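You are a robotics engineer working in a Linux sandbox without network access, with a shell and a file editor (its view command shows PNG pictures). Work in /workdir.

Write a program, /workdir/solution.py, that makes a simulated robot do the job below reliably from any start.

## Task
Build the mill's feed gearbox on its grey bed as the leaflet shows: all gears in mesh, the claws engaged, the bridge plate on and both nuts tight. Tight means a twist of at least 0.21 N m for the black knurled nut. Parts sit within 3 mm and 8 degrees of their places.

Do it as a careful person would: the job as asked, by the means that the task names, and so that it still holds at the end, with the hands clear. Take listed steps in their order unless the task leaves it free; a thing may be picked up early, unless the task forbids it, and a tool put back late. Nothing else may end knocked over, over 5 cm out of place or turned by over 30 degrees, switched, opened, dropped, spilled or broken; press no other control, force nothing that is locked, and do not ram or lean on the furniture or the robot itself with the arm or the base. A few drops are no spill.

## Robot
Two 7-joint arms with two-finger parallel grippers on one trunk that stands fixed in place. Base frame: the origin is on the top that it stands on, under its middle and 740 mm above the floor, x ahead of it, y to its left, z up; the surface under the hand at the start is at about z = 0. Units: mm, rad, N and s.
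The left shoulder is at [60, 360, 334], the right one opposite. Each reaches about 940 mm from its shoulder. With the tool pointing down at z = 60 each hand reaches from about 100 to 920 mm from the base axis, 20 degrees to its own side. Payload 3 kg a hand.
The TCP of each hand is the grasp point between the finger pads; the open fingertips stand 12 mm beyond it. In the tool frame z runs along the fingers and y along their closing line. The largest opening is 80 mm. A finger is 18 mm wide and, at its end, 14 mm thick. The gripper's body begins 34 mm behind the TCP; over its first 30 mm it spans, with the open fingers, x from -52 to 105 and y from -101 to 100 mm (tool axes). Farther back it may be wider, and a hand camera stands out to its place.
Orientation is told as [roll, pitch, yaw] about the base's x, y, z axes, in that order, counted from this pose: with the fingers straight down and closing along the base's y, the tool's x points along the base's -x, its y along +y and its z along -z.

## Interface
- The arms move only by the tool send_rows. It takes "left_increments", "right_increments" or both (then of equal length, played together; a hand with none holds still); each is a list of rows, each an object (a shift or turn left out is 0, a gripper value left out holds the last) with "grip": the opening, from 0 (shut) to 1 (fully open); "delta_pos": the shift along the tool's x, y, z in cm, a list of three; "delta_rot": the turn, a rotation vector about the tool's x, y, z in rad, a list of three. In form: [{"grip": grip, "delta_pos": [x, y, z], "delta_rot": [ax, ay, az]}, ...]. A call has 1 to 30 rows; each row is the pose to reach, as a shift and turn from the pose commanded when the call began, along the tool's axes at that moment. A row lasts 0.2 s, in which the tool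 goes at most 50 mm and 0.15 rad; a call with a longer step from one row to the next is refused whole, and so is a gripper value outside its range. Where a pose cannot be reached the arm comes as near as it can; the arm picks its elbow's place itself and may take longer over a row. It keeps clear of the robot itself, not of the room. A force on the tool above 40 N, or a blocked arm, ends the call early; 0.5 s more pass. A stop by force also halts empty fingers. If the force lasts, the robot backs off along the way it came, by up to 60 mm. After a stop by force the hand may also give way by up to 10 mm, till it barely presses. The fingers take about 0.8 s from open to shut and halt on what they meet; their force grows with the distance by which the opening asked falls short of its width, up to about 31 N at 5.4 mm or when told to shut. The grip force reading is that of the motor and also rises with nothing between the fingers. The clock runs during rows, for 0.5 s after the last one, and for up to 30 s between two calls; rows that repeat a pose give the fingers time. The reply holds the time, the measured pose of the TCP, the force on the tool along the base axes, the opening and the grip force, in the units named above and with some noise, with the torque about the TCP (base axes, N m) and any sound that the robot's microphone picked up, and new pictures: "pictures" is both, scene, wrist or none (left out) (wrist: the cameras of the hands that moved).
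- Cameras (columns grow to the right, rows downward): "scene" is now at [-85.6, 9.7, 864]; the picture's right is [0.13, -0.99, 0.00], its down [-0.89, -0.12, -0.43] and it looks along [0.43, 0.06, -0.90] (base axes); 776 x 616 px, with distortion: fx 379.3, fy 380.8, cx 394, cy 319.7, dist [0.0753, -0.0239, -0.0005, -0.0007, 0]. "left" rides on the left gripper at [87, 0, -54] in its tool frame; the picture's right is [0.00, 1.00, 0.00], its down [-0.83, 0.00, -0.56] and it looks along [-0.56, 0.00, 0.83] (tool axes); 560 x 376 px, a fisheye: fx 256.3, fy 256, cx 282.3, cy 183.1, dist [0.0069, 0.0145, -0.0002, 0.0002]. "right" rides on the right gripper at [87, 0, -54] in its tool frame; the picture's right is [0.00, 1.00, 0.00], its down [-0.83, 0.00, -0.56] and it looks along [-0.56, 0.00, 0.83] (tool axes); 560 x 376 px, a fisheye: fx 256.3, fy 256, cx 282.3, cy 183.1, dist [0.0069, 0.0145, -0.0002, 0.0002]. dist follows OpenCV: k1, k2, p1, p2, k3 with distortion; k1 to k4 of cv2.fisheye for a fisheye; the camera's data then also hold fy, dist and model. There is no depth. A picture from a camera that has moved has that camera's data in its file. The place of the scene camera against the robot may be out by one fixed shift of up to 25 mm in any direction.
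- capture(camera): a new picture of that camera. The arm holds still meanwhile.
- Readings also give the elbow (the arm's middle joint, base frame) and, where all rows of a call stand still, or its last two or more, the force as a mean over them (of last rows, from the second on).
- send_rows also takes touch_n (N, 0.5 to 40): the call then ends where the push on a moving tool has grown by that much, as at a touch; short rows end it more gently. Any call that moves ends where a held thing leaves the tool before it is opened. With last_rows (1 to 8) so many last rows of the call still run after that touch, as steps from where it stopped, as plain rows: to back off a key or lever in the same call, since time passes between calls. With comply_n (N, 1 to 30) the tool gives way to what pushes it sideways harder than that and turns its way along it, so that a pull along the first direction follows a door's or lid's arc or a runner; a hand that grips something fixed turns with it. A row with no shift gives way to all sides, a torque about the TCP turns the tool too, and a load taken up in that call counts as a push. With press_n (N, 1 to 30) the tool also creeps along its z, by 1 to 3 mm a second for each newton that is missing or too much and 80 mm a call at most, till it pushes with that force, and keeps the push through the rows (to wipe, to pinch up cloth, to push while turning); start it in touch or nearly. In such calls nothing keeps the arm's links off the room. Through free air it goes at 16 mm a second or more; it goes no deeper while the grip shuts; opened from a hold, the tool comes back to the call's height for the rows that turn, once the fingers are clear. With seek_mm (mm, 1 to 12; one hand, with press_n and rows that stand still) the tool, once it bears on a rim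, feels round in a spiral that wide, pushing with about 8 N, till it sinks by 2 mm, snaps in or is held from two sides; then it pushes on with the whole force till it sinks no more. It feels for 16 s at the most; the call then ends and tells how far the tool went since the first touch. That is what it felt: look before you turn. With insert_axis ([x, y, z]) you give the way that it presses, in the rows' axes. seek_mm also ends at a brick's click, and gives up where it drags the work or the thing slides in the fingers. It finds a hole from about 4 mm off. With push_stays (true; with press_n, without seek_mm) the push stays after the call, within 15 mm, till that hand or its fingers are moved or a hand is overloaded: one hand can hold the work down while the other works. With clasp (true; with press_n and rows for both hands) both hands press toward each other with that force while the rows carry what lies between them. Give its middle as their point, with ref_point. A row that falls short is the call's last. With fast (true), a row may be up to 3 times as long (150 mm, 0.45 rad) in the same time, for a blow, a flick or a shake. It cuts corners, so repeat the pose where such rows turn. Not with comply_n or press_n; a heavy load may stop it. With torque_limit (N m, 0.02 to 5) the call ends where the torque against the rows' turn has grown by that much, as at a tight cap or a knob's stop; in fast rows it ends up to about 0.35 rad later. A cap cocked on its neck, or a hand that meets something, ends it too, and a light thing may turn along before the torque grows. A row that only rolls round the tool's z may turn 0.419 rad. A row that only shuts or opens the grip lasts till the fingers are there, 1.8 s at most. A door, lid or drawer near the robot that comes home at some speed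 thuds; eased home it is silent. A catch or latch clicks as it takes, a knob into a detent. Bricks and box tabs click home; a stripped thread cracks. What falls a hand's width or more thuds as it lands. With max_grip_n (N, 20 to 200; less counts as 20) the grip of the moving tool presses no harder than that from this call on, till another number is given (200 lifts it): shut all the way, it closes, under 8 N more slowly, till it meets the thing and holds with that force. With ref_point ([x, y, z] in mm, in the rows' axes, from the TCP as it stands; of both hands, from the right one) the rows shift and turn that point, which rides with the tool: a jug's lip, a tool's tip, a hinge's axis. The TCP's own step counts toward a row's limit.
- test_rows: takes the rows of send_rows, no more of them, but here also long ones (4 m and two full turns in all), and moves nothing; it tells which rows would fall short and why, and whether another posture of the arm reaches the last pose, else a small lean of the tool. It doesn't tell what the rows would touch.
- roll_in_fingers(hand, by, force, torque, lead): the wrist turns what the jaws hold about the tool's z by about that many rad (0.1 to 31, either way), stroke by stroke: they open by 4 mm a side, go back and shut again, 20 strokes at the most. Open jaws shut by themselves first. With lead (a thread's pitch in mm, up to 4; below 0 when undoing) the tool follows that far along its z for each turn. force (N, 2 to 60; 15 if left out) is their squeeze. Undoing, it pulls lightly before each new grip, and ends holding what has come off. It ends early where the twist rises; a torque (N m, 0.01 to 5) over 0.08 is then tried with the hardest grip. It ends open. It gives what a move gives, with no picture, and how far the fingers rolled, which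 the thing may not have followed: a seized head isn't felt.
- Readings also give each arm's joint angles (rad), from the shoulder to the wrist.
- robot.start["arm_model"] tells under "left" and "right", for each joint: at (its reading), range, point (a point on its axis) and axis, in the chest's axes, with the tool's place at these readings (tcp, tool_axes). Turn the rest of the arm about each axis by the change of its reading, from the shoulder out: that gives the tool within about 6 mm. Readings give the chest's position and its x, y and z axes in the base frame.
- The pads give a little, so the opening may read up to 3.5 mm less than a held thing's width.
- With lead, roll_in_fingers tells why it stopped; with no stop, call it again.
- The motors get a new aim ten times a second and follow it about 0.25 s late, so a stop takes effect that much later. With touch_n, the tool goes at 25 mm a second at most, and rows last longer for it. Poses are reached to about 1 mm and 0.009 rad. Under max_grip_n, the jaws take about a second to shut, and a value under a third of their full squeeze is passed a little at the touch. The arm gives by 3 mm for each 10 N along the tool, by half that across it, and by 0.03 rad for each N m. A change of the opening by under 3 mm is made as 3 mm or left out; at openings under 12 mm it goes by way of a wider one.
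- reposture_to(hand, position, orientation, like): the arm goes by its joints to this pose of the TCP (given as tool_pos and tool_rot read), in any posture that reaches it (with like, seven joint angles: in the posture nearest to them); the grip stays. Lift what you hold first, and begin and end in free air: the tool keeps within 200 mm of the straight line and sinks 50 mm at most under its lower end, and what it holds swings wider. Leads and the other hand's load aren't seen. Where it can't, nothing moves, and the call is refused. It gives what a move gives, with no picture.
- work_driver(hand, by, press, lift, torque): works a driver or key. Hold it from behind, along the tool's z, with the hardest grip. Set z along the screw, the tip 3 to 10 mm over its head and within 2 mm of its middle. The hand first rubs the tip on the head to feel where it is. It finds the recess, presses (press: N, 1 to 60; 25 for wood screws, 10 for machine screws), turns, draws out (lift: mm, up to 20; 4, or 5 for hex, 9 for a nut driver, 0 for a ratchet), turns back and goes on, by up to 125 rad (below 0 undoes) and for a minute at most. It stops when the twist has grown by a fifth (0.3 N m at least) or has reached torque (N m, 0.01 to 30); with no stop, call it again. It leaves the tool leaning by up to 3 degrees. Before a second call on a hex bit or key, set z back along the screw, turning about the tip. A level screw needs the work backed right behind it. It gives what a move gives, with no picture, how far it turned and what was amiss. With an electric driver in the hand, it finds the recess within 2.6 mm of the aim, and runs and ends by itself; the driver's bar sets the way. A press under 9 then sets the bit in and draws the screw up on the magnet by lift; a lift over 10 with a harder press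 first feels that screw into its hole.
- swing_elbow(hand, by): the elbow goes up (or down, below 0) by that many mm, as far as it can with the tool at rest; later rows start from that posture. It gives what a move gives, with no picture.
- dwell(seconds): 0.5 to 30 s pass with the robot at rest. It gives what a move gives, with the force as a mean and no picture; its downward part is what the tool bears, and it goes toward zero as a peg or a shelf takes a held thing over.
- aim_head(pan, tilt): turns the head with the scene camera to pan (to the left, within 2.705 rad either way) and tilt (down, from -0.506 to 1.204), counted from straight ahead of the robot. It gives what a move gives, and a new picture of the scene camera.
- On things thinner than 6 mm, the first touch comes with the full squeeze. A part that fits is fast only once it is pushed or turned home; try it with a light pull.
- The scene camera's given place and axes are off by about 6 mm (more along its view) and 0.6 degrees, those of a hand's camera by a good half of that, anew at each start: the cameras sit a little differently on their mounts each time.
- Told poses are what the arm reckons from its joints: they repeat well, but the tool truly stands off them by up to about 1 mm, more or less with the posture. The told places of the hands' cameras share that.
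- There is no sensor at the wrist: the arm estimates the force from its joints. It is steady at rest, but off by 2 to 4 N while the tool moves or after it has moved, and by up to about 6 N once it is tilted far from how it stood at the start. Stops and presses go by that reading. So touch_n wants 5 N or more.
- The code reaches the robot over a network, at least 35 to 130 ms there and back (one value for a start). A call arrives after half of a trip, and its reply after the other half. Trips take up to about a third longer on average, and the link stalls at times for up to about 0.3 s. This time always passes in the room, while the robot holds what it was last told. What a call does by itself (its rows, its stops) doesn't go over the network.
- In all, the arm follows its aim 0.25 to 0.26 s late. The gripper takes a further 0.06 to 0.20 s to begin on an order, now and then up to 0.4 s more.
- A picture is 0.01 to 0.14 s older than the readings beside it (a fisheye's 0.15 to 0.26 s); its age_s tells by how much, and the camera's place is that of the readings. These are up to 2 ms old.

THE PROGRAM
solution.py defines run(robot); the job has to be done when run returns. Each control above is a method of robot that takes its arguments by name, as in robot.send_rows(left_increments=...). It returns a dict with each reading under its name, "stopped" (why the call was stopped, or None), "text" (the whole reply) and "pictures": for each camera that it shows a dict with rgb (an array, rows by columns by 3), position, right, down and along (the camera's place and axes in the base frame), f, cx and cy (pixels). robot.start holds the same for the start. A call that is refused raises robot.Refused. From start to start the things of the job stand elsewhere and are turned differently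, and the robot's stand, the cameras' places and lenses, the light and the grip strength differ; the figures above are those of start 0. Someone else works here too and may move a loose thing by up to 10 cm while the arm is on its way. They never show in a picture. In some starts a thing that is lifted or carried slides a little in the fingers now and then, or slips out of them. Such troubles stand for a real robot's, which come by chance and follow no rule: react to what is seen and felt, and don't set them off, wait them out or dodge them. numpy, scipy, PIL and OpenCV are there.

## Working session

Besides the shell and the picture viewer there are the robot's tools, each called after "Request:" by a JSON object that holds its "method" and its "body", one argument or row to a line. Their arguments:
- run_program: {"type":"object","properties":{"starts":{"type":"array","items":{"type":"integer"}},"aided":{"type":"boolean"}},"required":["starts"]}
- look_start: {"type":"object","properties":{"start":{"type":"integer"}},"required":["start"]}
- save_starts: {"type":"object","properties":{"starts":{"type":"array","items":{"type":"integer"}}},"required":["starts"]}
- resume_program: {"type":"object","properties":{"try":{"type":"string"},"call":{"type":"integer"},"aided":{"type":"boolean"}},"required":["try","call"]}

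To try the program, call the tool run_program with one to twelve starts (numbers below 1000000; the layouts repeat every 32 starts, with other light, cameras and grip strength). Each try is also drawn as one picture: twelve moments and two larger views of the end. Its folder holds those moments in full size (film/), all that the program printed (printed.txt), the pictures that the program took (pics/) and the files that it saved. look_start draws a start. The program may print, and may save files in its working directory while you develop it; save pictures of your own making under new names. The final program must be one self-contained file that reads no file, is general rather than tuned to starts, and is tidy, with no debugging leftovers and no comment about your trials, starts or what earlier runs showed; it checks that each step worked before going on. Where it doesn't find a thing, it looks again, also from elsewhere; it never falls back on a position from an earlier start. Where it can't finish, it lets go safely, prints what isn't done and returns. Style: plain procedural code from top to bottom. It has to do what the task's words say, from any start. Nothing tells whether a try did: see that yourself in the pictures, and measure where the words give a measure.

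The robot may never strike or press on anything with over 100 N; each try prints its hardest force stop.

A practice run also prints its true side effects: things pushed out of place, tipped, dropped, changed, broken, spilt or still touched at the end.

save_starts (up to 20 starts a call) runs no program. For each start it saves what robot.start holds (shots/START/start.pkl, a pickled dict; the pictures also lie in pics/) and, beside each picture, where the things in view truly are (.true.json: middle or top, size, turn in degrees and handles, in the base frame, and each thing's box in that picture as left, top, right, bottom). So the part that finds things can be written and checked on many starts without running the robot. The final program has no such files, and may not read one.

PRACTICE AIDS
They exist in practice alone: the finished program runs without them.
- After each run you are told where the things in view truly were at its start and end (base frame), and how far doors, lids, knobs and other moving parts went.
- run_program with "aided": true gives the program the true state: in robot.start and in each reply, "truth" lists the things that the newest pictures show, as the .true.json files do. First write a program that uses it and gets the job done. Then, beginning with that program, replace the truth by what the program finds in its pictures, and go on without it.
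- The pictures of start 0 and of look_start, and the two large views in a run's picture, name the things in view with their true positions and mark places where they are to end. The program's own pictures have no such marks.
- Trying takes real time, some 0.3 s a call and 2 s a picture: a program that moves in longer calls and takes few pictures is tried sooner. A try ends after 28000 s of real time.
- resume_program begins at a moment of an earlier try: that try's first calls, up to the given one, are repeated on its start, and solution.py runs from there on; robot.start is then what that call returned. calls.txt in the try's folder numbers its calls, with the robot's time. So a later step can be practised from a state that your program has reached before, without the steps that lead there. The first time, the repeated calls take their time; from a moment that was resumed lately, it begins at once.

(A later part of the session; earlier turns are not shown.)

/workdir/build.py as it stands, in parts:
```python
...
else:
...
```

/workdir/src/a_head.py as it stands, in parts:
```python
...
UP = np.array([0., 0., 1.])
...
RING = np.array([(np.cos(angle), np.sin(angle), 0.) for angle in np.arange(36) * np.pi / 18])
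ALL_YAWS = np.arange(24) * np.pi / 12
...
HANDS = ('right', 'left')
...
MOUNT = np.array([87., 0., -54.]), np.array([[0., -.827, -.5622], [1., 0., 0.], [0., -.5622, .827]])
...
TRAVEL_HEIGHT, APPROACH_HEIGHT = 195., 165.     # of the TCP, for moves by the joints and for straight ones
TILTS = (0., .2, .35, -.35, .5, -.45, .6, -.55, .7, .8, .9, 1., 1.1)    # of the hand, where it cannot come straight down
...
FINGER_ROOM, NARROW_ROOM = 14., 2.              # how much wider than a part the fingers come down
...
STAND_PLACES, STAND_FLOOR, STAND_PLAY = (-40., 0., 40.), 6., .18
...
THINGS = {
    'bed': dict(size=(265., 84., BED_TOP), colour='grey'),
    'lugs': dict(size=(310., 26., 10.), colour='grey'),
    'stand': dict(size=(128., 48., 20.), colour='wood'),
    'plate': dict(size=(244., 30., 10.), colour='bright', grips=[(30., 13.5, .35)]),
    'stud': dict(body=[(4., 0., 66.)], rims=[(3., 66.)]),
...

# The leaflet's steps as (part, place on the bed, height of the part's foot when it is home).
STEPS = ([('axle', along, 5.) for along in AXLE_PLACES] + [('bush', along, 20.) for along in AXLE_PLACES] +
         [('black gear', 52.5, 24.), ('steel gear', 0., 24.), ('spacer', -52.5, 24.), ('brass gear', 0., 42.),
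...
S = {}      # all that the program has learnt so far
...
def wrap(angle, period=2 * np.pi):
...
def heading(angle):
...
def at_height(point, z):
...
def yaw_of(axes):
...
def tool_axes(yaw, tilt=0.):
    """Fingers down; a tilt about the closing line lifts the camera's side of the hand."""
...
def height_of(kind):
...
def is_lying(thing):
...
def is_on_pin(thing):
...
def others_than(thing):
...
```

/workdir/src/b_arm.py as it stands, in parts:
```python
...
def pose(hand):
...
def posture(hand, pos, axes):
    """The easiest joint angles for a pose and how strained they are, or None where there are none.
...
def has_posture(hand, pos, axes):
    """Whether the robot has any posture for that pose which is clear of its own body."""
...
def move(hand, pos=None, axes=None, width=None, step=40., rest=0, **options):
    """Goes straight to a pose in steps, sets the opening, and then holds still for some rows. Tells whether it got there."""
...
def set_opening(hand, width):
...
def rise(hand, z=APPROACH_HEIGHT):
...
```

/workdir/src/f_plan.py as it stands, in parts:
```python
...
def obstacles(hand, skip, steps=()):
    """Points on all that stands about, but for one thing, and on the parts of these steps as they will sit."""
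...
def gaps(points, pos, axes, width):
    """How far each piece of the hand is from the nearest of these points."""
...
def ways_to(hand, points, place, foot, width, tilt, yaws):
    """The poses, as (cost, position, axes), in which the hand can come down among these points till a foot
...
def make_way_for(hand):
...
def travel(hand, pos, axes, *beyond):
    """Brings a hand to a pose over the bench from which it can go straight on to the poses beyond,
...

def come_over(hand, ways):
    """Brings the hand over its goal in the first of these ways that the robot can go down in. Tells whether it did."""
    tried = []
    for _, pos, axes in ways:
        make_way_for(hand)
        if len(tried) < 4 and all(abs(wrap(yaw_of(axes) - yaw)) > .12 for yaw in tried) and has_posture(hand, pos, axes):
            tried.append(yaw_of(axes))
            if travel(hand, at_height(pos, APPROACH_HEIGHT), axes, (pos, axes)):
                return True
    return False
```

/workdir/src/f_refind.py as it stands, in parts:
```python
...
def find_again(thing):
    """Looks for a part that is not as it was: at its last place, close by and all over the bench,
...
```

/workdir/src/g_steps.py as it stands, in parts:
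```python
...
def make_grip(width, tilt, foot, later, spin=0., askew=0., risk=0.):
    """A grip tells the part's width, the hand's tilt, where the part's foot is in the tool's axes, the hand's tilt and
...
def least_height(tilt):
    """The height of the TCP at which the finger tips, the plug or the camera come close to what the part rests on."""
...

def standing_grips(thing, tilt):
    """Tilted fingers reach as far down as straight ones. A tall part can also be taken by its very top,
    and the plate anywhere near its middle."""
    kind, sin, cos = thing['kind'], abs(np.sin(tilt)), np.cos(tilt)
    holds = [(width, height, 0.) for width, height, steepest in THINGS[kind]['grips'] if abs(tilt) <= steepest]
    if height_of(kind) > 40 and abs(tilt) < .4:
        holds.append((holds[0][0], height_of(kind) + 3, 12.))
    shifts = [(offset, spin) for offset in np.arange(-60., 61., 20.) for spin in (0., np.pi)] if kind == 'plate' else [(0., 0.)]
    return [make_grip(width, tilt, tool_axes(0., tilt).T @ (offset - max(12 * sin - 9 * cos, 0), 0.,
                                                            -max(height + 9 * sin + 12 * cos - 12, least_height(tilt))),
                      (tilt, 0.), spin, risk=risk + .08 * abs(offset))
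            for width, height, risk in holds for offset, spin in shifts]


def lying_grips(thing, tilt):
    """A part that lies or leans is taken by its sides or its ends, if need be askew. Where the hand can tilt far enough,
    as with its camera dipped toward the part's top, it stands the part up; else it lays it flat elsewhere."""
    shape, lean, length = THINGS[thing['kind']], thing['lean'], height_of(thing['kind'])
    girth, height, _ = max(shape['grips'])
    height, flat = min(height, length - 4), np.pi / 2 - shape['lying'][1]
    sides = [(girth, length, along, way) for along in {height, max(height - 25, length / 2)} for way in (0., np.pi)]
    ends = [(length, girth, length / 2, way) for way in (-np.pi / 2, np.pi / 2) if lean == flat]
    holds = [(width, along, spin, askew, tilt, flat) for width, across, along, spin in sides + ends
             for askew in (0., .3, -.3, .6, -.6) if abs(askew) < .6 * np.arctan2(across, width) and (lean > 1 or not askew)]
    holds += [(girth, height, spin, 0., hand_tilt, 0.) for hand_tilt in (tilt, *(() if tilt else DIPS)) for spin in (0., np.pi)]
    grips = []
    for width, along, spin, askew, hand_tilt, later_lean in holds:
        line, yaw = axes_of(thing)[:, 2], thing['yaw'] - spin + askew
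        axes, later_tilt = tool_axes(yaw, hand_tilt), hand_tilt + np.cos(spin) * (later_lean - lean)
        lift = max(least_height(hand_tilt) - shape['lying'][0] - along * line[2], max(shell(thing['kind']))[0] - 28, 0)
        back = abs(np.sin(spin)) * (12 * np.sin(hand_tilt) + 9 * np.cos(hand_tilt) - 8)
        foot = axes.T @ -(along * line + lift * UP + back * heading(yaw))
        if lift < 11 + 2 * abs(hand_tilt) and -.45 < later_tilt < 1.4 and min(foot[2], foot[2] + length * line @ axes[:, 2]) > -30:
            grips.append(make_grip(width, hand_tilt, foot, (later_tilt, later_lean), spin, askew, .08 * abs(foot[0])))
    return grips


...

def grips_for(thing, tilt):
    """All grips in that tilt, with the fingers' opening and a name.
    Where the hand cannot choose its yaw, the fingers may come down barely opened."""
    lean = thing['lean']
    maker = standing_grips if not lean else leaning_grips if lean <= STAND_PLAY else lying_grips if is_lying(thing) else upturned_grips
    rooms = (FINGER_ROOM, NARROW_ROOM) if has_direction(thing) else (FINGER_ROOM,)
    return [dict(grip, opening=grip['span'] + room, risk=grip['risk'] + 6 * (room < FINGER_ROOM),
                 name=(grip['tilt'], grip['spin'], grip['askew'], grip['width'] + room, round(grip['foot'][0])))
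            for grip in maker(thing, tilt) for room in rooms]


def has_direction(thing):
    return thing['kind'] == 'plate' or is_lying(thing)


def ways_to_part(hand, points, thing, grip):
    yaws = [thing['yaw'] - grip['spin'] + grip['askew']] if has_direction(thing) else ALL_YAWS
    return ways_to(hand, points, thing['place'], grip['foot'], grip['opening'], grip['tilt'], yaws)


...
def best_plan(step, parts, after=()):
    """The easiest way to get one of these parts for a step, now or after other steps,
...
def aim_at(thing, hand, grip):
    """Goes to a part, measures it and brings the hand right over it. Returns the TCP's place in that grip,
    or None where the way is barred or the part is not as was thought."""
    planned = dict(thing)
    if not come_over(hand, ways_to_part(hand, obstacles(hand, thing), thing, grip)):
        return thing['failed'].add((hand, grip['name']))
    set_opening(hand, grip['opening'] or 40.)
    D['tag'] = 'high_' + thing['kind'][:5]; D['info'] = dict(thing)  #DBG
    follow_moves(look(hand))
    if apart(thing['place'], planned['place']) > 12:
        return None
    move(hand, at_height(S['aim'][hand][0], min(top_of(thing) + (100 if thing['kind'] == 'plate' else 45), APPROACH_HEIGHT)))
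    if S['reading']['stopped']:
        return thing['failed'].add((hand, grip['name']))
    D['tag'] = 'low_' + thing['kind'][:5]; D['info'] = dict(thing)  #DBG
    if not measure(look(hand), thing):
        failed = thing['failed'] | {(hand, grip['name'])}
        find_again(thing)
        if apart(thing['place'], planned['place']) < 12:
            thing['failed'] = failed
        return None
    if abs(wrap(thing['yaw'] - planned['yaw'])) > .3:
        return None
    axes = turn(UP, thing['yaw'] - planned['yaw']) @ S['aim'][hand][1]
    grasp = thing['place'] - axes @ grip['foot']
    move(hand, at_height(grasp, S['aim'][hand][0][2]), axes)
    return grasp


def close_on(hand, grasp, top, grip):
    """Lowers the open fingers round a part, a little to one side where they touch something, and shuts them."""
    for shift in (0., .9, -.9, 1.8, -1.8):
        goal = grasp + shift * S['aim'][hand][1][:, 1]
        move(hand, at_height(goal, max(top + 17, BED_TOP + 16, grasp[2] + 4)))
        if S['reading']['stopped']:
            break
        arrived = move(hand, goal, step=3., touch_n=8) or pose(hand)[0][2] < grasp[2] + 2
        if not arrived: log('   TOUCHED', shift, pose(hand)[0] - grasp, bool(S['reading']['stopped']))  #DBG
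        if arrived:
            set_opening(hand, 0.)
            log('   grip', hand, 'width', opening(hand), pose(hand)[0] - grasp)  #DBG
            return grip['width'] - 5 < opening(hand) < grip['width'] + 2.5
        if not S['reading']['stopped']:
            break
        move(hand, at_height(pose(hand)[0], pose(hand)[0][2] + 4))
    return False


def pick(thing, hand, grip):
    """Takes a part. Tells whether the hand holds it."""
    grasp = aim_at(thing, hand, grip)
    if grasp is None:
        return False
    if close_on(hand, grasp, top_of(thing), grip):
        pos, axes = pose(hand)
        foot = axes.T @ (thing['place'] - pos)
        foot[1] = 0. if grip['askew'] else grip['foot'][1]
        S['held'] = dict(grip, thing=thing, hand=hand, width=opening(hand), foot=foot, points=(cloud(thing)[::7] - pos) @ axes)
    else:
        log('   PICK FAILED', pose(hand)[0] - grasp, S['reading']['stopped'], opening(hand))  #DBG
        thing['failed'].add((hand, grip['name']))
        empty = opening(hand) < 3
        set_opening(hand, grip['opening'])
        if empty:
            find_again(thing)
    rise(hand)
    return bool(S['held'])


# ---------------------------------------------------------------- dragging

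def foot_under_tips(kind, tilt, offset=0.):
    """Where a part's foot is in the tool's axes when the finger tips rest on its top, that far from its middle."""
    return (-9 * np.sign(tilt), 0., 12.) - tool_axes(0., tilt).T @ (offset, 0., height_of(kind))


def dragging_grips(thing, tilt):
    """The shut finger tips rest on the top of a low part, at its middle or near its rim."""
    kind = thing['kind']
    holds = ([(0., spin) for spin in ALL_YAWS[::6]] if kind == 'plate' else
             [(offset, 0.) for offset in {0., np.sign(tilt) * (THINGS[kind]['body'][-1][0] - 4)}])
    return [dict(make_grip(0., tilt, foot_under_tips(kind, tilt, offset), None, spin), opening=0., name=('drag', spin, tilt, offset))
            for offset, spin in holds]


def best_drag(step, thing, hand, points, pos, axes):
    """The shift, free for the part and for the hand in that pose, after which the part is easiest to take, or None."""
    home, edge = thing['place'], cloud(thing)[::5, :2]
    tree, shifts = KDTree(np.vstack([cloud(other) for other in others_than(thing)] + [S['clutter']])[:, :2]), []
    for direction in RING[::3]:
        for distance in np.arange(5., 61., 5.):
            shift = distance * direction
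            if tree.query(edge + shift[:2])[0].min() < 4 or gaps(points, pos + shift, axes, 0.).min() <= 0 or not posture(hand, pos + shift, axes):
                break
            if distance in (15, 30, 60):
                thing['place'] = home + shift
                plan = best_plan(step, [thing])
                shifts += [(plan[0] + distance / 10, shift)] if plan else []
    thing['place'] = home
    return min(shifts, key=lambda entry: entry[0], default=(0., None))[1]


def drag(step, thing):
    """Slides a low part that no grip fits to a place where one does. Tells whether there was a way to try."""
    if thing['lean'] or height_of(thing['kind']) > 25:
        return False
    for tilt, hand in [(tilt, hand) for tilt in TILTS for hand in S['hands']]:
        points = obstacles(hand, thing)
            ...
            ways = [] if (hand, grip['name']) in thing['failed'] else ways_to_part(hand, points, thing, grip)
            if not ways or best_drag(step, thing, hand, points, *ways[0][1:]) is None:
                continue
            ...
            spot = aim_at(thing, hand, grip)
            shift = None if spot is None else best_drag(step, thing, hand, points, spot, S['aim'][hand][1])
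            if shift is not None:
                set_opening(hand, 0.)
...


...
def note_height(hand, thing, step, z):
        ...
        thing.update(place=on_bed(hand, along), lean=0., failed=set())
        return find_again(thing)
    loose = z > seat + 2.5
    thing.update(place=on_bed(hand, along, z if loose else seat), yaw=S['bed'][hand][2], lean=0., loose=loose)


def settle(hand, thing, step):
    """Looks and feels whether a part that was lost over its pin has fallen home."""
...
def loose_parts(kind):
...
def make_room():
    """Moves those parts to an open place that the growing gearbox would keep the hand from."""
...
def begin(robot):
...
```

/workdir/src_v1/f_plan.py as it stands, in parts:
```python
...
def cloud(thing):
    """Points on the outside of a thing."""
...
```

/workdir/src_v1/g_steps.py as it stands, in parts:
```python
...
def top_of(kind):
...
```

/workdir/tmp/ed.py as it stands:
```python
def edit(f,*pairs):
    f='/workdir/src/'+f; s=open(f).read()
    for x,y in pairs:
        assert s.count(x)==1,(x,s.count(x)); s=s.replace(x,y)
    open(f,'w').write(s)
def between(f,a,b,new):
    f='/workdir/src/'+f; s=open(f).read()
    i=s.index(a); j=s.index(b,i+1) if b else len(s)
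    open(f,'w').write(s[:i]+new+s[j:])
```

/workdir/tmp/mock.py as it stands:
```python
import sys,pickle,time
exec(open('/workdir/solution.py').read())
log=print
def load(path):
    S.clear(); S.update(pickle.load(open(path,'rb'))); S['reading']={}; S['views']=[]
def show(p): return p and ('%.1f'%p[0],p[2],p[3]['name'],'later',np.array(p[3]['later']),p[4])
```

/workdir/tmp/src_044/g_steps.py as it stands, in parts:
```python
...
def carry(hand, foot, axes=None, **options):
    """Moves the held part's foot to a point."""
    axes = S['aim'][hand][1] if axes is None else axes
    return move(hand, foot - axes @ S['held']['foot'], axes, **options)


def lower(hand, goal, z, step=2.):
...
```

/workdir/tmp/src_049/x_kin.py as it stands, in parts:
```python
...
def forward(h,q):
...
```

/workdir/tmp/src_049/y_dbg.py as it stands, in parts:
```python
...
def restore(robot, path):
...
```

```bash
cd /workdir; cat > tmp/e1.py <<'EOF'
exec(open('/workdir/tmp/ed.py').read())
between('g_steps.py','def foot_under_tips','def drag(step','''def foot_under_tips(kind, tilt, offset=0., side=0.):
    """Where a part's foot is in the tool's axes when the finger tips rest on its top, that far from its middle."""
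    return (-9 * np.sign(tilt), side, 12.) - tool_axes(0., tilt).T @ (offset, 0., height_of(kind))


def dragging_grips(thing, tilt):
    """The shut finger tips rest on the top of a low part, at its middle or near its rim; or one tip of the open hand does."""
    kind = thing['kind']
    holds = ([(0., 0., spin) for spin in ALL_YAWS[::6]] if kind == 'plate' else
             [(offset, side, 0.) for offset in {0., np.sign(tilt) * (THINGS[kind]['body'][-1][0] - 4)} for side in (0., -47., 47.)])
    return [dict(make_grip(0., tilt, foot_under_tips(kind, tilt, offset, side), None, spin),
                 opening=80. * bool(side), back=0., name=('drag', spin, tilt, offset, side)) for offset, side, spin in holds]


def best_drag(step, thing, hand, points, pos, axes, width):
    """The shift, free for the part and for the hand in that pose, after which the part is easiest to take, or None."""
    home, edge = thing['place'], cloud(thing)[::5, :2]
    tree, shifts = KDTree(np.vstack([cloud(other) for other in others_than(thing)] + [S['clutter']])[:, :2]), []
    for direction in RING[::3]:
        for distance in np.arange(5., 61., 5.):
            shift = distance * direction
            if tree.query(edge + shift[:2])[0].min() < 4 or gaps(points, pos + shift, axes, width).min() <= 0 or not posture(hand, pos + shift, axes):
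                break
            if distance in (15, 30, 60):
                thing['place'] = home + shift
                plan = best_plan(step, [thing])
                shifts += [(plan[0] + distance / 10, shift)] if plan else []
    thing['place'] = home
    return min(shifts, key=lambda entry: entry[0], default=(0., None))[1]


''')
edit('g_steps.py',
("*ways[0][1:]) is None","*ways[0][1:], grip['opening']) is None"),
("spot, S['aim'][hand][1])\n","spot, S['aim'][hand][1], grip['opening'])\n"),
("                set_opening(hand, 0.)\n                move(hand, spot + 15","                set_opening(hand, grip['opening'])\n                move(hand, spot + 15"),
('''    """All grips in that tilt, with the fingers' opening and a name.
    Where the hand cannot choose its yaw, the fingers may come down barely opened."""''',
'''    """All grips in that tilt, with the fingers' opening and a name. Where the hand cannot choose its yaw, the fingers
    may come down barely opened. A steeply tilted hand may come down short of a standing part and then go forward."""'''),
("""    rooms = (FINGER_ROOM, NARROW_ROOM) if has_direction(thing) else (FINGER_ROOM,)
    return [dict(grip, opening=grip['span'] + room, risk=grip['risk'] + 6 * (room < FINGER_ROOM),
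                 name=(grip['tilt'], grip['spin'], grip['askew'], grip['width'] + room, round(grip['foot'][0])))
            for grip in maker(thing, tilt) for room in rooms]
""","""    entries = [(FINGER_ROOM, 0., 0.)]
    entries += [(NARROW_ROOM, 0., 6.)] if has_direction(thing) else [(FINGER_ROOM, 25., 8.)] if tilt > .6 else []
    return [dict(grip, opening=grip['span'] + room, back=back, risk=grip['risk'] + risk,
                 name=(grip['tilt'], grip['spin'], grip['askew'], grip['width'] + room, round(grip['foot'][0]), back))
            for grip in maker(thing, tilt) for room, back, risk in entries]
"""),
("""    return ways_to(hand, points, thing['place'], grip['foot'], grip['opening'], grip['tilt'], yaws)
""","""    return [(cost, pos, axes) for cost, pos, axes in ways_to(hand, points, thing['place'], grip['foot'], grip['opening'], grip['tilt'], yaws)
            if not grip['back'] or gaps(points, short_of(pos, axes, grip['back']), axes, grip['opening']).min() > 0]
"""),
("ways_to_part(hand, obstacles(hand, thing), thing, grip)):","ways_to_part(hand, obstacles(hand, thing), thing, grip), grip['back']):"),
("    move(hand, at_height(grasp, S['aim'][hand][0][2]), axes)\n","    move(hand, at_height(short_of(grasp, axes, grip['back']), S['aim'][hand][0][2]), axes)\n"),
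("""    for shift in (0., .9, -.9, 1.8, -1.8):
        goal = grasp + shift * S['aim'][hand][1][:, 1]
""","""    axes = S['aim'][hand][1]
    for shift in (0., .9, -.9, 1.8, -1.8):
        goal = short_of(grasp + shift * axes[:, 1], axes, grip['back'])
"""),
("""        if arrived:
            set_opening(hand, 0.)
""","""        if arrived:
            if grip['back']:
                move(hand, short_of(goal, axes, -grip['back']), step=3.)
            set_opening(hand, 0.)
"""),
("""            find_again(thing)
    rise(hand)
    return bool(S['held'])
""","""            return find_again(thing)
    if grip['back']:
        move(hand, short_of(*S['aim'][hand], grip['back']) + 3 * UP, step=5.)
    rise(hand)
    return bool(S['held'])
"""))
between('g_steps.py','def pick(','# ---------------------------------------------------------------- dragging','''def pick(thing, hand, grip):
    """Takes a part. Tells whether the hand holds it."""
    grasp = aim_at(thing, hand, grip)
    if grasp is None:
        return False
    gripped = close_on(hand, grasp, top_of(thing), grip)
    pos, axes = pose(hand)
    missed = opening(hand) < 3
    if gripped:
        foot = axes.T @ (thing['place'] - pos)
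        foot[1] = 0. if grip['askew'] else grip['foot'][1]
        S['held'] = dict(grip, thing=thing, hand=hand, width=opening(hand), foot=foot, points=(cloud(thing)[::7] - pos) @ axes)
    else:
        log('   PICK FAILED', pose(hand)[0] - grasp, S['reading']['stopped'], opening(hand))  #DBG
        thing['failed'].add((hand, grip['name']))
        set_opening(hand, grip['opening'])
    if grip['back']:
        move(hand, at_height(short_of(grasp, axes, grip['back']), pos[2] + 4), step=5.)
    rise(hand)
    if missed:
        find_again(thing)
    return gripped


''')
between('f_plan.py','def come_over',None,'''def short_of(pos, axes, back):
    return pos - back * heading(yaw_of(axes))


def come_over(hand, ways, back=0.):
    """Brings the hand over its goal, or that far short of it, in the first of these ways that the robot can go down in.
    Tells whether it did."""
    tried = []
    for _, pos, axes in ways:
        make_way_for(hand)
        if len(tried) < 4 and all(abs(wrap(yaw_of(axes) - yaw)) > .12 for yaw in tried) and has_posture(hand, pos, axes):
            tried.append(yaw_of(axes))
            short = short_of(pos, axes, back)
            if travel(hand, at_height(short, APPROACH_HEIGHT), axes, (short, axes), (pos, axes)):
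                return True
    return False


''')
EOF
python3 tmp/e1.py; python3 build.py dbg; cat > tmp/a5.py <<'EOF'
exec(open('/workdir/tmp/mock.py').read())
a=tool_axes(0.,1.); print('tool z at yaw 0, tilt 1:',a[:,2],'camera',a@MOUNT[0])
load('/workdir/runs/049_start122/step3.state'); S['held']=None
th=[t for t in loose_parts('nut') if t['place'][1]>300][0]; th['failed']=set()
for tilt in TILTS:
  for hand in S['hands']:
    pts=obstacles(hand,th)
    for g in dragging_grips(th,tilt):
        w=ways_to_part(hand,pts,th,g)
        if w: print(hand,g['name'],[(round(c),round(np.degrees(yaw_of(ax)))) for c,p,ax in w[:5]])
EOF
python3 tmp/a5.py
```

```text
1908 lines
tool z at yaw 0, tilt 1: [-0.84  0.   -0.54] camera [ -1.57   0.   102.38]
right ('drag', 0.0, -0.35, np.float64(-10.8), -47.0) [(9, -168), (9, -165), (12, -171), (12, -162)]
right ('drag', 0.0, 0.5, np.float64(10.8), 47.0) [(15, 15), (17, 12), (21, 9), (21, 18)]
right ('drag', 0.0, -0.45, 0.0, -47.0) [(17, -171), (18, -168), (21, -165)]
right ('drag', 0.0, -0.45, 0.0, 47.0) [(20, -207)]
right ('drag', 0.0, -0.45, np.float64(-10.8), 0.0) [(20, -195), (23, -198), (25, -240), (28, -243), (34, -246)]
right ('drag', 0.0, -0.45, np.float64(-10.8), -47.0) [(11, -171), (13, -168), (21, -165)]
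right ('drag', 0.0, -0.45, np.float64(-10.8), 47.0) [(12, -195), (12, -198), (14, -192), (14, -201)]
right ('drag', 0.0, 0.6, 0.0, 47.0) [(24, 12)]
right ('drag', 0.0, 0.6, np.float64(10.8), 47.0) [(21, 9)]
right ('drag', 0.0, -0.55, 0.0, 47.0) [(17, -201), (17, -195), (17, -204), (19, -198), (20, -207)]
right ('drag', 0.0, -0.55, np.float64(-10.8), 0.0) [(12, -183), (12, -180), (12, -177), (14, -174), (15, -171)]
right ('drag', 0.0, -0.55, np.float64(-10.8), 47.0) [(9, -192), (10, -189), (10, -195), (11, -198), (11, -186)]
left ('drag', 0.0, 0.8, np.float64(10.8), -47.0) [(22, -18), (23, -15), (24, -21)]
left ('drag', 0.0, 0.9, np.float64(10.8), -47.0) [(22, -18), (23, -15), (24, -21)]
left ('drag', 0.0, 0.9, np.float64(10.8), 47.0) [(31, -48)]
right ('drag', 0.0, 0.9, np.float64(10.8), -47.0) [(28, -18), (30, -21), (30, -15)]
left ('drag', 0.0, 1.0, np.float64(10.8), -47.0) [(37, -21)]
left ('drag', 0.0, 1.0, np.float64(10.8), 47.0) [(21, -63), (21, -60)]
right ('drag', 0.0, 1.0, np.float64(10.8), -47.0) [(42, -21)]
```

```bash
cd /workdir; sed -i 's/    return pos - back \* heading(yaw_of(axes))/    return pos + back * heading(yaw_of(axes))/' src/f_plan.py; cat > src/z_t9.py <<'EOF'



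def run(robot):
    begin(robot)
    aim = S['aim']
    restore(robot, '049_start122/step3')
    S['aim'] = aim
    for t in S['things']: t['failed'] = set()
    make_room()
    log([(t['kind'], t['place']) for t in loose_parts('nut')])
EOF
python3 build.py t9
```

```text
1919 lines
```

Request:
{"method": "resume_program", "body": {
  "try": "049_start122",
  "call": 222,
  "aided": true
}}

```text
start 122: the program ran to its end; ended at 622 s after 115 calls; force stops 0; side effects: none; picture: runs/052_start122/film.png
truly, at the start (base frame, mm): steel axle middle [247.0, 435.0, 44.0], turned -103.0 degrees; steel axle middle [238.0, 396.0, 44.0], turned -103.0 degrees; flanged bush middle [414.0, 269.0, 24.0], turned 75.0 degrees; steel axle middle [230.0, 357.0, 44.0], turned -103.0 degrees; flanged bush middle [343.0, 268.0, 24.0], turned -98.0 degrees; steel gear middle [281.0, -60.0, 12.0], turned -173.0 degrees; brass gear middle [289.0, -154.0, 12.0], turned 27.0 degrees; short spacer middle [476.0, 88.0, 12.0], turned -48.0 degrees; cream gear middle [391.0, -124.0, 9.0], turned -119.0 degrees; blue pillar middle [456.0, 396.0, 24.0], turned 180.0 degrees; blue pillar middle [459.0, 328.0, 24.0], turned 29.0 degrees; bridge plate middle [387.0, 62.0, 5.0], turned -102.0 degrees; black knurled nut middle [165.0, 313.0, 9.0], turned -98.0 degrees; gearbox leaflet middle [631.0, 150.0, 133.0], turned -90.0 degrees; axle stand middle [238.0, 396.0, 10.0], turned -103.0 degrees
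truly, at the end (base frame, mm): flanged bush middle [109.0, 144.0, 24.0], turned 128.0 degrees; cream gear middle [391.0, -124.0, 9.0], turned -119.0 degrees; blue pillar middle [456.0, 396.0, 24.0], turned 180.0 degrees; bridge plate middle [387.0, 62.0, 5.0], turned -102.0 degrees; black knurled nut middle [160.0, 316.0, 9.0], turned -95.0 degrees; black knurled nut middle [178.0, 8.0, 9.0], turned 9.0 degrees; handwheel leaflet middle [631.0, -530.0, 133.0], turned -90.0 degrees; bridge clamp middle [237.0, 830.0, 10.0], turned -94.0 degrees; bridge clamp middle [237.0, 915.0, 10.0], turned -85.0 degrees; brass washer middle [402.0, -480.0, 3.0], turned -90.0 degrees; red handwheel middle [402.0, -340.0, 34.0], turned -90.0 degrees; locating pin stand middle [257.0, 1070.0, 10.0], turned -90.0 degrees
```

```bash
cd /workdir; grep -vE "way not clear|try lean" runs/052_start122/log.txt | cut -c1-220 | head -70
```

```text
later nut [166.   312.83   0.  ] None
DRAG nut [166.   312.83   0.  ] right ('drag', 0.0, -0.35, np.float64(-10.8), -47.0) cost 8.7 t 299.3
   no posture right [182.2  268.24  31.36] -2.93
   no posture right [184.4  269.11  31.36] -2.88
   test_rows right [179.95 267.49  31.36] row 1 (row 1: the arm would meet the other arm; short by 6.0 mm and 0.017 rad; another posture of the arm reac
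   no posture right [186.57 270.08  31.36] -2.83
later nut [166.   312.83   0.  ] None
DRAG nut [166.   312.83   0.  ] right ('drag', 0.0, -0.45, 0.0, -47.0) cost 16.6 t 319.3
   no posture right [170.72 265.98  31.72] -2.98
   no posture right [173.06 266.28  31.72] -2.93
   no posture right [175.38 266.69  31.72] -2.88
later nut [166.   312.83   0.  ] None
DRAG nut [166.   312.83   0.  ] right ('drag', 0.0, -0.45, 0.0, 47.0) cost 20.0 t 319.3
   no posture right [184.87 355.98  31.72] -3.62
later nut [166.   312.83   0.  ] None
DRAG nut [166.   312.83   0.  ] right ('drag', 0.0, -0.45, np.float64(-10.8), 0.0) cost 20.0 t 319.3
   no posture right [173.65 310.79  31.72] -3.40
   no posture right [173.53 310.41  31.72] -3.45
   no posture right [169.96 305.98  31.72] -4.19
   no posture right [169.61 305.79  31.72] -4.24
   no posture right [169.25 305.62  31.72] -4.29
later nut [166.   312.83   0.  ] None
DRAG nut [166.   312.83   0.  ] right ('drag', 0.0, -0.45, np.float64(-10.8), -47.0) cost 11.5 t 319.3
   fit nut [165.3  312.73   0.  ] moved [-0.7 -0.1  0. ] 0.00 score 0.81 truth 0.4
   on top [-0.18  0.18  0.28] [1.2, 1.3, 2.3] shift [ 7.5  12.99  0.  ]
   pressed [ 0.82  0.78 -0.02] [1.2, -0.1, 6.5]
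   dragged [ 7.82 12.68 -4.42] [0.8, -0.1, 0.7] [([164.0, 317.0, 11.0], 17)]
   test_rows right [204.23 317.07 105.  ] row 1 (row 1: the arm would meet the other arm; short by 6.0 mm and 0.0 rad; another posture of the arm reache
   no posture right [183.   294.75 105.  ] -1.26
   no posture right [181.45 294.3  105.  ] -1.31
   no posture right [179.89 293.92 105.  ] -1.36
   no posture right [178.31 293.62 105.  ] -1.41
   test_rows right [204.23 317.07 105.  ] row 1 (row 1: the arm would meet the other arm; short by 6.0 mm and 0.0 rad; another posture of the arm reache
   no posture right [183.   294.75 105.  ] -1.26
   no posture right [181.45 294.3  105.  ] -1.31
   no posture right [179.89 293.92 105.  ] -1.36
   no posture right [178.31 293.62 105.  ] -1.41
   CANDIDATE nut [173.12 325.41   0.  ] 1.18 [159.92 316.21   8.5 ] lean 0.00 yaw 0.00 truly [([160.0, 316.0, 9.0], 0)]
later nut [159.92 316.21   0.  ] None
DRAG nut [159.92 316.21   0.  ] right ('drag', 0.0, -0.35, np.float64(-10.8), -47.0) cost 13.8 t 443.5
   no posture right [173.86 270.87  31.36] -2.98
   no posture right [176.11 271.62  31.36] -2.93
later nut [159.92 316.21   0.  ] None
DRAG nut [159.92 316.21   0.  ] right ('drag', 0.0, -0.45, 0.0, -47.0) cost 23.4 t 463.1
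   no posture right [164.64 269.36  31.72] -2.98
later nut [159.92 316.21   0.  ] None
DRAG nut [159.92 316.21   0.  ] right ('drag', 0.0, -0.45, np.float64(-10.8), -47.0) cost 14.4 t 463.1
   no posture right [175.3  271.1   31.72] -2.98
   no posture right [179.73 272.86  31.72] -2.88
   no posture right [177.54 271.93  31.72] -2.93
later nut [159.92 316.21   0.  ] None
DRAG nut [159.92 316.21   0.  ] right ('drag', 0.0, -0.45, np.float64(-10.8), 47.0) cost 15.6 t 463.1
   no posture right [186.45 355.8   31.72] -3.57
   no posture right [183.96 357.37  31.72] -3.50
later nut [159.92 316.21   0.  ] None
DRAG nut [159.92 316.21   0.  ] right ('drag', 0.0, -0.55, np.float64(-10.8), 47.0) cost 11.2 t 463.1
   no posture right [181.16 359.18  31.93] -3.40
   no posture right [178.99 360.18  31.93] -3.35
   no posture right [183.28 358.06  31.93] -3.45
   no posture right [185.34 356.84  31.93] -3.50
   no posture right [176.76 361.08  31.93] -3.30
   fit nut [160.12 316.31   0.  ] moved [0.2 0.1 0. ] 0.00 score 0.86 truth 0.3
   no posture left [168.25 285.1  105.  ] -1.31
   CANDIDATE nut [159.92 316.21   0.  ] 1.19 [160.12 316.21   8.5 ] lean 0.00 yaw 0.00 truly [([160.0, 316.0, 9.0], 0)]
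later nut [160.12 316.21   0.  ] None
DRAG nut [160.12 316.21   0.  ] right ('drag', 0.0, -0.55, 0.0, 47.0) cost 20.2 t 568.2
   no posture right [180.31 358.68  31.93] -3.62
   no posture right [182.4  357.61  31.93] -3.67
   no posture right [178.16 359.63  31.93] -3.57
later nut [160.12 316.21   0.  ] None
```

```bash
cd /workdir; cat > tmp/e1.py <<'EOF'
exec(open('/workdir/tmp/ed.py').read())
between('g_steps.py','def foot_under_tips','def drag(step','''def foot_under_tips(kind, tilt, offset=0.):
    """Where a part's foot is in the tool's axes when the finger tips rest on its top, that far from its middle."""
    return (-9 * np.sign(tilt), 0., 12.) - tool_axes(0., tilt).T @ (offset, 0., height_of(kind))


def dragging_grips(thing, tilt):
    """The shut finger tips rest on the top of a wide part, at its middle or near its hub's rim."""
    kind = thing['kind']
    holds = ([(0., spin) for spin in ALL_YAWS[::6]] if kind == 'plate' else
             [(offset, 0.) for offset in {0., np.sign(tilt) * (THINGS[kind]['body'][-1][0] - 4)}])
    return [dict(make_grip(0., tilt, foot_under_tips(kind, tilt, offset), None, spin), opening=0., back=0., name=('drag', spin, tilt, offset))
            for offset, spin in holds]


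def best_drag(step, thing, hand, points, pos, axes):
    """The shift, free for the part and for the hand in that pose, after which the part is easiest to take, or None."""
    home, edge = thing['place'], cloud(thing)[::5, :2]
    tree, shifts = KDTree(np.vstack([cloud(other) for other in others_than(thing)] + [S['clutter']])[:, :2]), []
    for direction in RING[::3]:
        for distance in np.arange(5., 61., 5.):
            shift = distance * direction
            if tree.query(edge + shift[:2])[0].min() < 4 or gaps(points, pos + shift, axes, 0.).min() <= 0 or not posture(hand, pos + shift, axes):
                break
            if distance in (15, 30, 60):
                thing['place'] = home + shift
                plan = best_plan(step, [thing])
                shifts += [(plan[0] + distance / 10, shift)] if plan else []
    thing['place'] = home
    return min(shifts, key=lambda entry: entry[0], default=(0., None))[1]


''')
between('g_steps.py','def standing_grips','def lying_grips','''def standing_grips(thing, tilt):
    """Tilted fingers reach as far down as straight ones. A tall part can also be taken by its very top,
    a small one by the fingers' foremost corners, and the plate anywhere near its middle."""
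    kind, sin, cos = thing['kind'], abs(np.sin(tilt)), np.cos(tilt)
    holds = [(width, height, 0., 0., 0.) for width, height, steepest in THINGS[kind]['grips'] if abs(tilt) <= steepest]
    width, height, _ = THINGS[kind]['grips'][0]
    if height_of(kind) > 40 and abs(tilt) < .4:
        holds.append((width, height_of(kind) + 3, 0., 0., 12.))
    if kind in ('nut', 'spacer') and -.5 < tilt < -.4:
        holds += [(width - ahead / 10, height - 4, ahead, 0., ahead) for ahead in (13., 17., 20.)]
    if kind == 'plate' and holds:
        holds = [(width, height, ahead, spin, .08 * abs(ahead)) for ahead in np.arange(-60., 61., 20.) for spin in (0., np.pi)]
    return [make_grip(width, tilt, tool_axes(0., tilt).T @ (ahead - max(12 * sin - 9 * cos, 0), 0.,
                                                            -max(height + 9 * sin + 12 * cos - 12, least_height(tilt))),
                      (tilt, 0.), spin, risk=risk)
            for width, height, ahead, spin, risk in holds]


''')
edit('g_steps.py',
("*ways[0][1:], grip['opening']) is None","*ways[0][1:]) is None"),
("spot, S['aim'][hand][1], grip['opening'])\n","spot, S['aim'][hand][1])\n"),
("                set_opening(hand, grip['opening'])\n                move(hand, spot + 15","                set_opening(hand, 0.)\n                move(hand, spot + 15"),
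("""Slides a low part that no grip""","""Slides a wide, low part that no grip"""),
("    if thing['lean'] or height_of(thing['kind']) > 25:","    if thing['lean'] or thing['kind'] not in ('plate', 'steel gear', 'brass gear', 'cream gear'):"))
EOF
python3 tmp/e1.py; python3 build.py t9; cat > tmp/a5.py <<'EOF'
exec(open('/workdir/tmp/mock.py').read())
load('/workdir/runs/049_start122/step3.state'); S['held']=None
th=[t for t in loose_parts('nut') if t['place'][1]>300][0]; th['failed']=set()
for tilt in TILTS:
  for hand in S['hands']:
    pts=obstacles(hand,th)
    for g in grips_for(th,tilt):
        w=ways_to_part(hand,pts,th,g)
        if w: print(hand,g['name'],[(round(c),round(np.degrees(yaw_of(ax))),p.round()) for c,p,ax in w[:5]])
EOF
python3 tmp/a5.py
```

```text
1923 lines
right (-0.45, 0.0, 0.0, 41.7, -5, 0.0) [(18, -180, array([179., 313.,  16.])), (18, -183, array([179., 312.,  16.])), (19, -177, array([179., 313.,  16.])), (20, -174, array([179., 314.,  16.])), (22, -171, array([179., 315.,  16.]))]
right (-0.45, 0.0, 0.0, 41.3, -8, 0.0) [(16, -180, array([183., 313.,  16.])), (16, -174, array([183., 315.,  16.])), (16, -177, array([183., 314.,  16.])), (17, -183, array([183., 312.,  16.])), (20, -171, array([183., 316.,  16.]))]
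right (-0.45, 0.0, 0.0, 41.0, -11, 0.0) [(19, -174, array([186., 315.,  16.])), (19, -177, array([186., 314.,  16.])), (20, -180, array([186., 313.,  16.])), (22, -183, array([186., 312.,  16.]))]
```

Request:
{"method": "resume_program", "body": {
  "try": "049_start122",
  "call": 222,
  "aided": true
}}

```text
start 122: the program ran to its end; ended at 374 s after 46 calls; force stops 0; side effects: none; picture: runs/053_start122/film.png
truly, at the start (base frame, mm): steel axle middle [247.0, 435.0, 44.0], turned -103.0 degrees; steel axle middle [238.0, 396.0, 44.0], turned -103.0 degrees; flanged bush middle [414.0, 269.0, 24.0], turned 75.0 degrees; steel axle middle [230.0, 357.0, 44.0], turned -103.0 degrees; flanged bush middle [343.0, 268.0, 24.0], turned -98.0 degrees; steel gear middle [281.0, -60.0, 12.0], turned -173.0 degrees; brass gear middle [289.0, -154.0, 12.0], turned 27.0 degrees; short spacer middle [476.0, 88.0, 12.0], turned -48.0 degrees; cream gear middle [391.0, -124.0, 9.0], turned -119.0 degrees; blue pillar middle [456.0, 396.0, 24.0], turned 180.0 degrees; blue pillar middle [459.0, 328.0, 24.0], turned 29.0 degrees; bridge plate middle [387.0, 62.0, 5.0], turned -102.0 degrees; black knurled nut middle [165.0, 313.0, 9.0], turned -98.0 degrees; gearbox leaflet middle [631.0, 150.0, 133.0], turned -90.0 degrees; axle stand middle [238.0, 396.0, 10.0], turned -103.0 degrees
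truly, at the end (base frame, mm): flanged bush middle [109.0, 144.0, 24.0], turned 128.0 degrees; cream gear middle [391.0, -124.0, 9.0], turned -119.0 degrees; blue pillar middle [456.0, 396.0, 24.0], turned 180.0 degrees; bridge plate middle [387.0, 62.0, 5.0], turned -102.0 degrees; black knurled nut middle [157.0, 313.0, 9.0], turned -91.0 degrees; black knurled nut middle [178.0, 8.0, 9.0], turned 9.0 degrees; handwheel leaflet middle [631.0, -530.0, 133.0], turned -90.0 degrees; bridge clamp middle [237.0, 830.0, 10.0], turned -94.0 degrees; bridge clamp middle [237.0, 915.0, 10.0], turned -85.0 degrees; brass washer middle [402.0, -480.0, 3.0], turned -90.0 degrees; red handwheel middle [402.0, -340.0, 34.0], turned -90.0 degrees; locating pin stand middle [257.0, 1070.0, 10.0], turned -90.0 degrees
```

```bash
cd /workdir; grep -vE "way not clear|try lean" runs/053_start122/log.txt | cut -c1-220 | head -70
```

```text
later nut [166.   312.83   0.  ] None
('nut', -115.0, 78.0) right (-0.45, 0.0, 0.0, 41.7, -5, 0.0) [166.   312.83   0.  ] lean 0.00 cost 51.0 False t 299.3
   no posture right [179.   312.83  16.22] -3.14
   no posture right [178.98 312.18  16.22] -3.19
   no posture right [178.98 313.48  16.22] -3.09
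   no posture right [178.94 314.13  16.22] -3.04
   no posture right [178.83 314.93  16.22] -2.98
   no posture right [178.94 311.54  16.22] -3.24
later nut [166.   312.83   0.  ] None
('nut', -115.0, 78.0) right (-0.45, 0.0, 0.0, 41.3, -8, 0.0) [166.   312.83   0.  ] lean 0.00 cost 68.1 False t 299.3
   no posture right [183.   312.83  16.22] -3.14
   no posture right [182.92 314.53  16.22] -3.04
   no posture right [182.98 313.68  16.22] -3.09
   no posture right [182.98 311.98  16.22] -3.19
   no posture right [182.78 315.57  16.22] -2.98
later nut [166.   312.83   0.  ] None
('nut', -115.0, 78.0) right (-0.45, 0.0, 0.0, 41.0, -11, 0.0) [166.   312.83   0.  ] lean 0.00 cost 88.9 False t 299.3
   test_rows right [185.9  314.83  16.22] row 2, 3 (row 2: the arm would meet the robot's body; short by 73.0 mm and 0.0 rad; no clear posture reaches t
   fit nut [165.6  312.93   0.  ] moved [-0.4  0.1  0. ] 0.00 score 0.83 truth 0.6
   grip right width 0.0 [-0.08  0.47  0.08]
   PICK FAILED [-0.08  0.47  0.08] None 0.0
   no posture left [173.94 281.82 105.  ] -1.31
   CANDIDATE nut [165.6  312.93   0.  ] 1.15 [157.5  313.03   8.5 ] lean 0.00 yaw 0.00 truly [([157.0, 313.0, 9.0], 0)]
later nut [157.5  313.03   0.  ] None
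('nut', -115.0, 78.0) right (-0.45, 0.0, 0.0, 41.0, -11, 0.0) [157.5  313.03   0.  ] lean 0.00 cost 60.4 False t 362.6
   no posture right [177.48 312.03  16.22] -3.19
   no posture right [177.5  313.03  16.22] -3.14
   no posture right [177.48 314.03  16.22] -3.09
later nut [157.5  313.03   0.  ] None
[('nut', array([178.  ,   8.83,   0.  ])), ('nut', array([157.5 , 313.03,   0.  ]))]
```

```bash
cd /workdir; cat > tmp/e1.py <<'EOF'
exec(open('/workdir/tmp/ed.py').read())
between('g_steps.py','def grips_for','def has_direction','''def grips_for(thing, tilt):
    """All grips in that tilt, with a name, the fingers' opening, and how far back and aside the hand comes down.
    Where it cannot choose its yaw, the fingers may come down barely opened; steeply tilted, it may come down short of
    the part and then go forward; and one finger may rake a small part to the hand's middle."""
    lean = thing['lean']
    maker = standing_grips if not lean else leaning_grips if lean <= STAND_PLAY else lying_grips if is_lying(thing) else upturned_grips
    entries = [(FINGER_ROOM, 0., 0., 0.)]
    entries += [(NARROW_ROOM, 0., 0., 6.)] if has_direction(thing) else [(FINGER_ROOM, 25., 0., 8.)] if tilt > .6 else []
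    if thing['kind'] in SMALL_PARTS and not lean and not is_on_pin(thing):
        entries += [(50., 0., aside, 14.) for aside in (-22., 22.)]
    return [dict(grip, opening=grip['span'] + room, back=back, aside=aside, risk=grip['risk'] + risk,
                 name=(grip['tilt'], grip['spin'], grip['askew'], grip['width'] + room, round(grip['foot'][0]), back, aside))
            for grip in maker(thing, tilt) for room, back, aside, risk in entries]


''')
edit('g_steps.py',
("""    if kind in ('nut', 'spacer') and -.5 < tilt < -.4:
        holds += [(width - ahead / 10, height - 4, ahead, 0., ahead) for ahead in (13., 17., 20.)]
""","""    if kind in SMALL_PARTS and -.5 < tilt < 0:
        holds.append((width, height - 4, 7., 0., 7.))
"""),
("""    return [(cost, pos, axes) for cost, pos, axes in ways_to(hand, points, thing['place'], grip['foot'], grip['opening'], grip['tilt'], yaws)
            if not grip['back'] or""","""    ways = ways_to(hand, points, thing['place'], grip['foot'] + (0., grip['aside'], 0.), grip['opening'], grip['tilt'], yaws)
    return [(cost, pos, axes) for cost, pos, axes in ways
            if not grip['back'] or"""),
("grasp = thing['place'] - axes @ grip['foot']","grasp = thing['place'] - axes @ (grip['foot'] + (0., grip['aside'], 0.))"),
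("opening=0., back=0., name","opening=0., back=0., aside=0., name"))
edit('a_head.py',("\n# The leaflet's steps as","SMALL_PARTS = ('nut', 'spacer')\n\n# The leaflet's steps as"))
EOF
python3 tmp/e1.py; python3 build.py t9; python3 tmp/a5.py
```

```text
1928 lines
right (-0.35, 0.0, 0.0, 79.0, 7, 0.0, -22.0) [(31, -180, array([166., 291.,  19.])), (31, -177, array([167., 291.,  19.])), (33, -171, array([170., 291.,  19.])), (33, -174, array([168., 291.,  19.]))]
right (-0.35, 0.0, 0.0, 79.0, -1, 0.0, -22.0) [(17, -171, array([176., 292.,  16.])), (19, -168, array([177., 293.,  16.])), (19, -174, array([175., 292.,  16.])), (23, -177, array([174., 291.,  16.])), (24, -165, array([178., 293.,  16.]))]
right (-0.45, 0.0, 0.0, 79.0, 9, 0.0, -22.0) [(27, -174, array([168., 291.,  20.])), (28, -171, array([170., 291.,  20.])), (30, -168, array([171., 291.,  20.]))]
right (-0.45, 0.0, 0.0, 79.0, 1, 0.0, -22.0) [(20, -171, array([176., 292.,  16.])), (29, -162, array([179., 294.,  16.]))]
right (-0.55, 0.0, 0.0, 79.0, 13, 0.0, -22.0) [(35, -162, array([173., 292.,  25.]))]
```

Request:
{"method": "resume_program", "body": {
  "try": "049_start122",
  "call": 222,
  "aided": true
}}

```text
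start 122: the program ran to its end; ended at 347 s after 19 calls; force stops 0; side effects: none; picture: runs/054_start122/film.png
truly, at the start (base frame, mm): steel axle middle [247.0, 435.0, 44.0], turned -103.0 degrees; steel axle middle [238.0, 396.0, 44.0], turned -103.0 degrees; flanged bush middle [414.0, 269.0, 24.0], turned 75.0 degrees; steel axle middle [230.0, 357.0, 44.0], turned -103.0 degrees; flanged bush middle [343.0, 268.0, 24.0], turned -98.0 degrees; steel gear middle [281.0, -60.0, 12.0], turned -173.0 degrees; brass gear middle [289.0, -154.0, 12.0], turned 27.0 degrees; short spacer middle [476.0, 88.0, 12.0], turned -48.0 degrees; cream gear middle [391.0, -124.0, 9.0], turned -119.0 degrees; blue pillar middle [456.0, 396.0, 24.0], turned 180.0 degrees; blue pillar middle [459.0, 328.0, 24.0], turned 29.0 degrees; bridge plate middle [387.0, 62.0, 5.0], turned -102.0 degrees; black knurled nut middle [165.0, 313.0, 9.0], turned -98.0 degrees; gearbox leaflet middle [631.0, 150.0, 133.0], turned -90.0 degrees; axle stand middle [238.0, 396.0, 10.0], turned -103.0 degrees
truly, at the end (base frame, mm): steel axle middle [267.0, 210.0, 43.0], turned 152.0 degrees; flanged bush middle [109.0, 144.0, 24.0], turned 128.0 degrees; steel axle middle [267.0, 158.0, 43.0], turned 153.0 degrees; flanged bush middle [414.0, 269.0, 24.0], turned 75.0 degrees; steel axle middle [267.0, 105.0, 43.0], turned -57.0 degrees; flanged bush middle [343.0, 268.0, 24.0], turned -98.0 degrees; black gear middle [140.0, -191.0, 21.0], turned -140.0 degrees; steel gear middle [281.0, -60.0, 12.0], turned -173.0 degrees; brass gear middle [289.0, -154.0, 12.0], turned 27.0 degrees; blue pillar middle [456.0, 396.0, 24.0], turned 180.0 degrees; blue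 pillar middle [459.0, 328.0, 24.0], turned 29.0 degrees; bridge plate middle [387.0, 62.0, 5.0], turned -102.0 degrees; black knurled nut middle [165.0, 313.0, 9.0], turned -98.0 degrees; black knurled nut middle [178.0, 8.0, 9.0], turned 9.0 degrees; axle stand middle [238.0, 396.0, 10.0], turned -102.0 degrees; gearbox leaflet middle [627.0, 306.0, 133.0], turned -84.0 degrees
```

```bash
cd /workdir; grep -vE "way not clear|try lean" runs/054_start122/log.txt | cut -c1-220 | head -70
```

```text
later nut [166.   312.83   0.  ] None
('nut', -115.0, 78.0) right (-0.35, 0.0, 0.0, 79.0, -1, 0.0, -22.0) [166.   312.83   0.  ] lean 0.00 cost 39.4 True t 299.3
   no posture right [176.45 292.25  15.86] -2.98
   no posture right [177.47 292.8   15.86] -2.93
   no posture right [175.16 291.64  15.86] -3.04
   no posture right [174.09 291.21  15.86] -3.09
   no posture right [178.46 293.4   15.86] -2.88
   no posture right [179.41 294.04  15.86] -2.83
later nut [166.   312.83   0.  ] None
('nut', -115.0, 78.0) right (-0.35, 0.0, 0.0, 79.0, 7, 0.0, -22.0) [166.   312.83   0.  ] lean 0.00 cost 61.1 True t 299.3
   no posture right [166.   290.83  19.36] -3.14
   no posture right [167.1  290.86  19.36] -3.09
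   no posture right [169.54 291.12  19.36] -2.98
   no posture right [168.2  290.94  19.36] -3.04
later nut [166.   312.83   0.  ] None
('nut', -115.0, 78.0) right (-0.45, 0.0, 0.0, 79.0, 9, 0.0, -22.0) [166.   312.83   0.  ] lean 0.00 cost 91.0 False t 299.3
   no posture right [168.2  290.94  19.72] -3.04
   no posture right [169.54 291.12  19.72] -2.98
   no posture right [170.62 291.33  19.72] -2.93
later nut [166.   312.83   0.  ] None
('nut', -115.0, 78.0) right (-0.45, 0.0, 0.0, 79.0, 1, 0.0, -22.0) [166.   312.83   0.  ] lean 0.00 cost 106.3 False t 299.3
   test_rows right [176.45 292.25  16.22] row 2, 3 (row 2: the arm would meet the robot's body; short by 73.0 mm and 0.0 rad; no clear posture reaches t
   no posture right [179.41 294.04  16.22] -2.83
later nut [166.   312.83   0.  ] None
('nut', -115.0, 78.0) right (-0.55, 0.0, 0.0, 79.0, 13, 0.0, -22.0) [166.   312.83   0.  ] lean 0.00 cost 129.4 False t 339.0
   no posture right [172.75 291.9   24.6 ] -2.83
later nut [166.   312.83   0.  ] None
[('nut', array([178.  ,   8.83,   0.  ])), ('nut', array([166.  , 312.83,   0.  ]))]
```

```bash
cd /workdir; tail -22 runs/054_start122/calls.txt; cat > src/z_t9.py <<'EOF'



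_call = call
def call(name, **arguments):
    before = {h: np.array(S['reading'][h + '_joint angles']) for h in HANDS}
    reply = _call(name, **arguments)
    r = S['robot'].capture(camera='scene')
    h = arguments.get('hand') or ('left' if 'left_increments' in arguments else 'right')
    log('CALL', name, h, pose(h)[0], np.array(S['reading'][h + '_joint angles']), r['t'], [(t['centre'], t['yaw']) for t in r.get('truth') or [] if 'gearbox leaflet' in t['name']])
    return reply
def run(robot):
    begin(robot)
    aim = S['aim']
    restore(robot, '049_start122/step3')
    S['aim'] = aim
    for t in S['things']: t['failed'] = set()
    make_room()
    log([(t['kind'], t['place']) for t in loose_parts('nut')])
EOF
python3 build.py t9
```

```text
220 294.8 s send_rows
221 297.0 s send_rows
222 299.3 s send_rows
223 311.7 s test_rows
224 311.8 s test_rows
225 311.9 s test_rows
226 312.0 s test_rows
227 312.1 s test_rows
228 312.2 s test_rows
229 320.1 s test_rows
230 320.2 s test_rows
231 320.3 s test_rows
232 320.4 s test_rows
233 328.1 s test_rows
234 328.2 s test_rows
235 328.3 s test_rows
236 335.8 s test_rows
237 336.6 s send_rows
238 339.0 s reposture_to
239 339.1 s test_rows
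240 339.2 s test_rows
241 347.0 s test_rows
1936 lines
```

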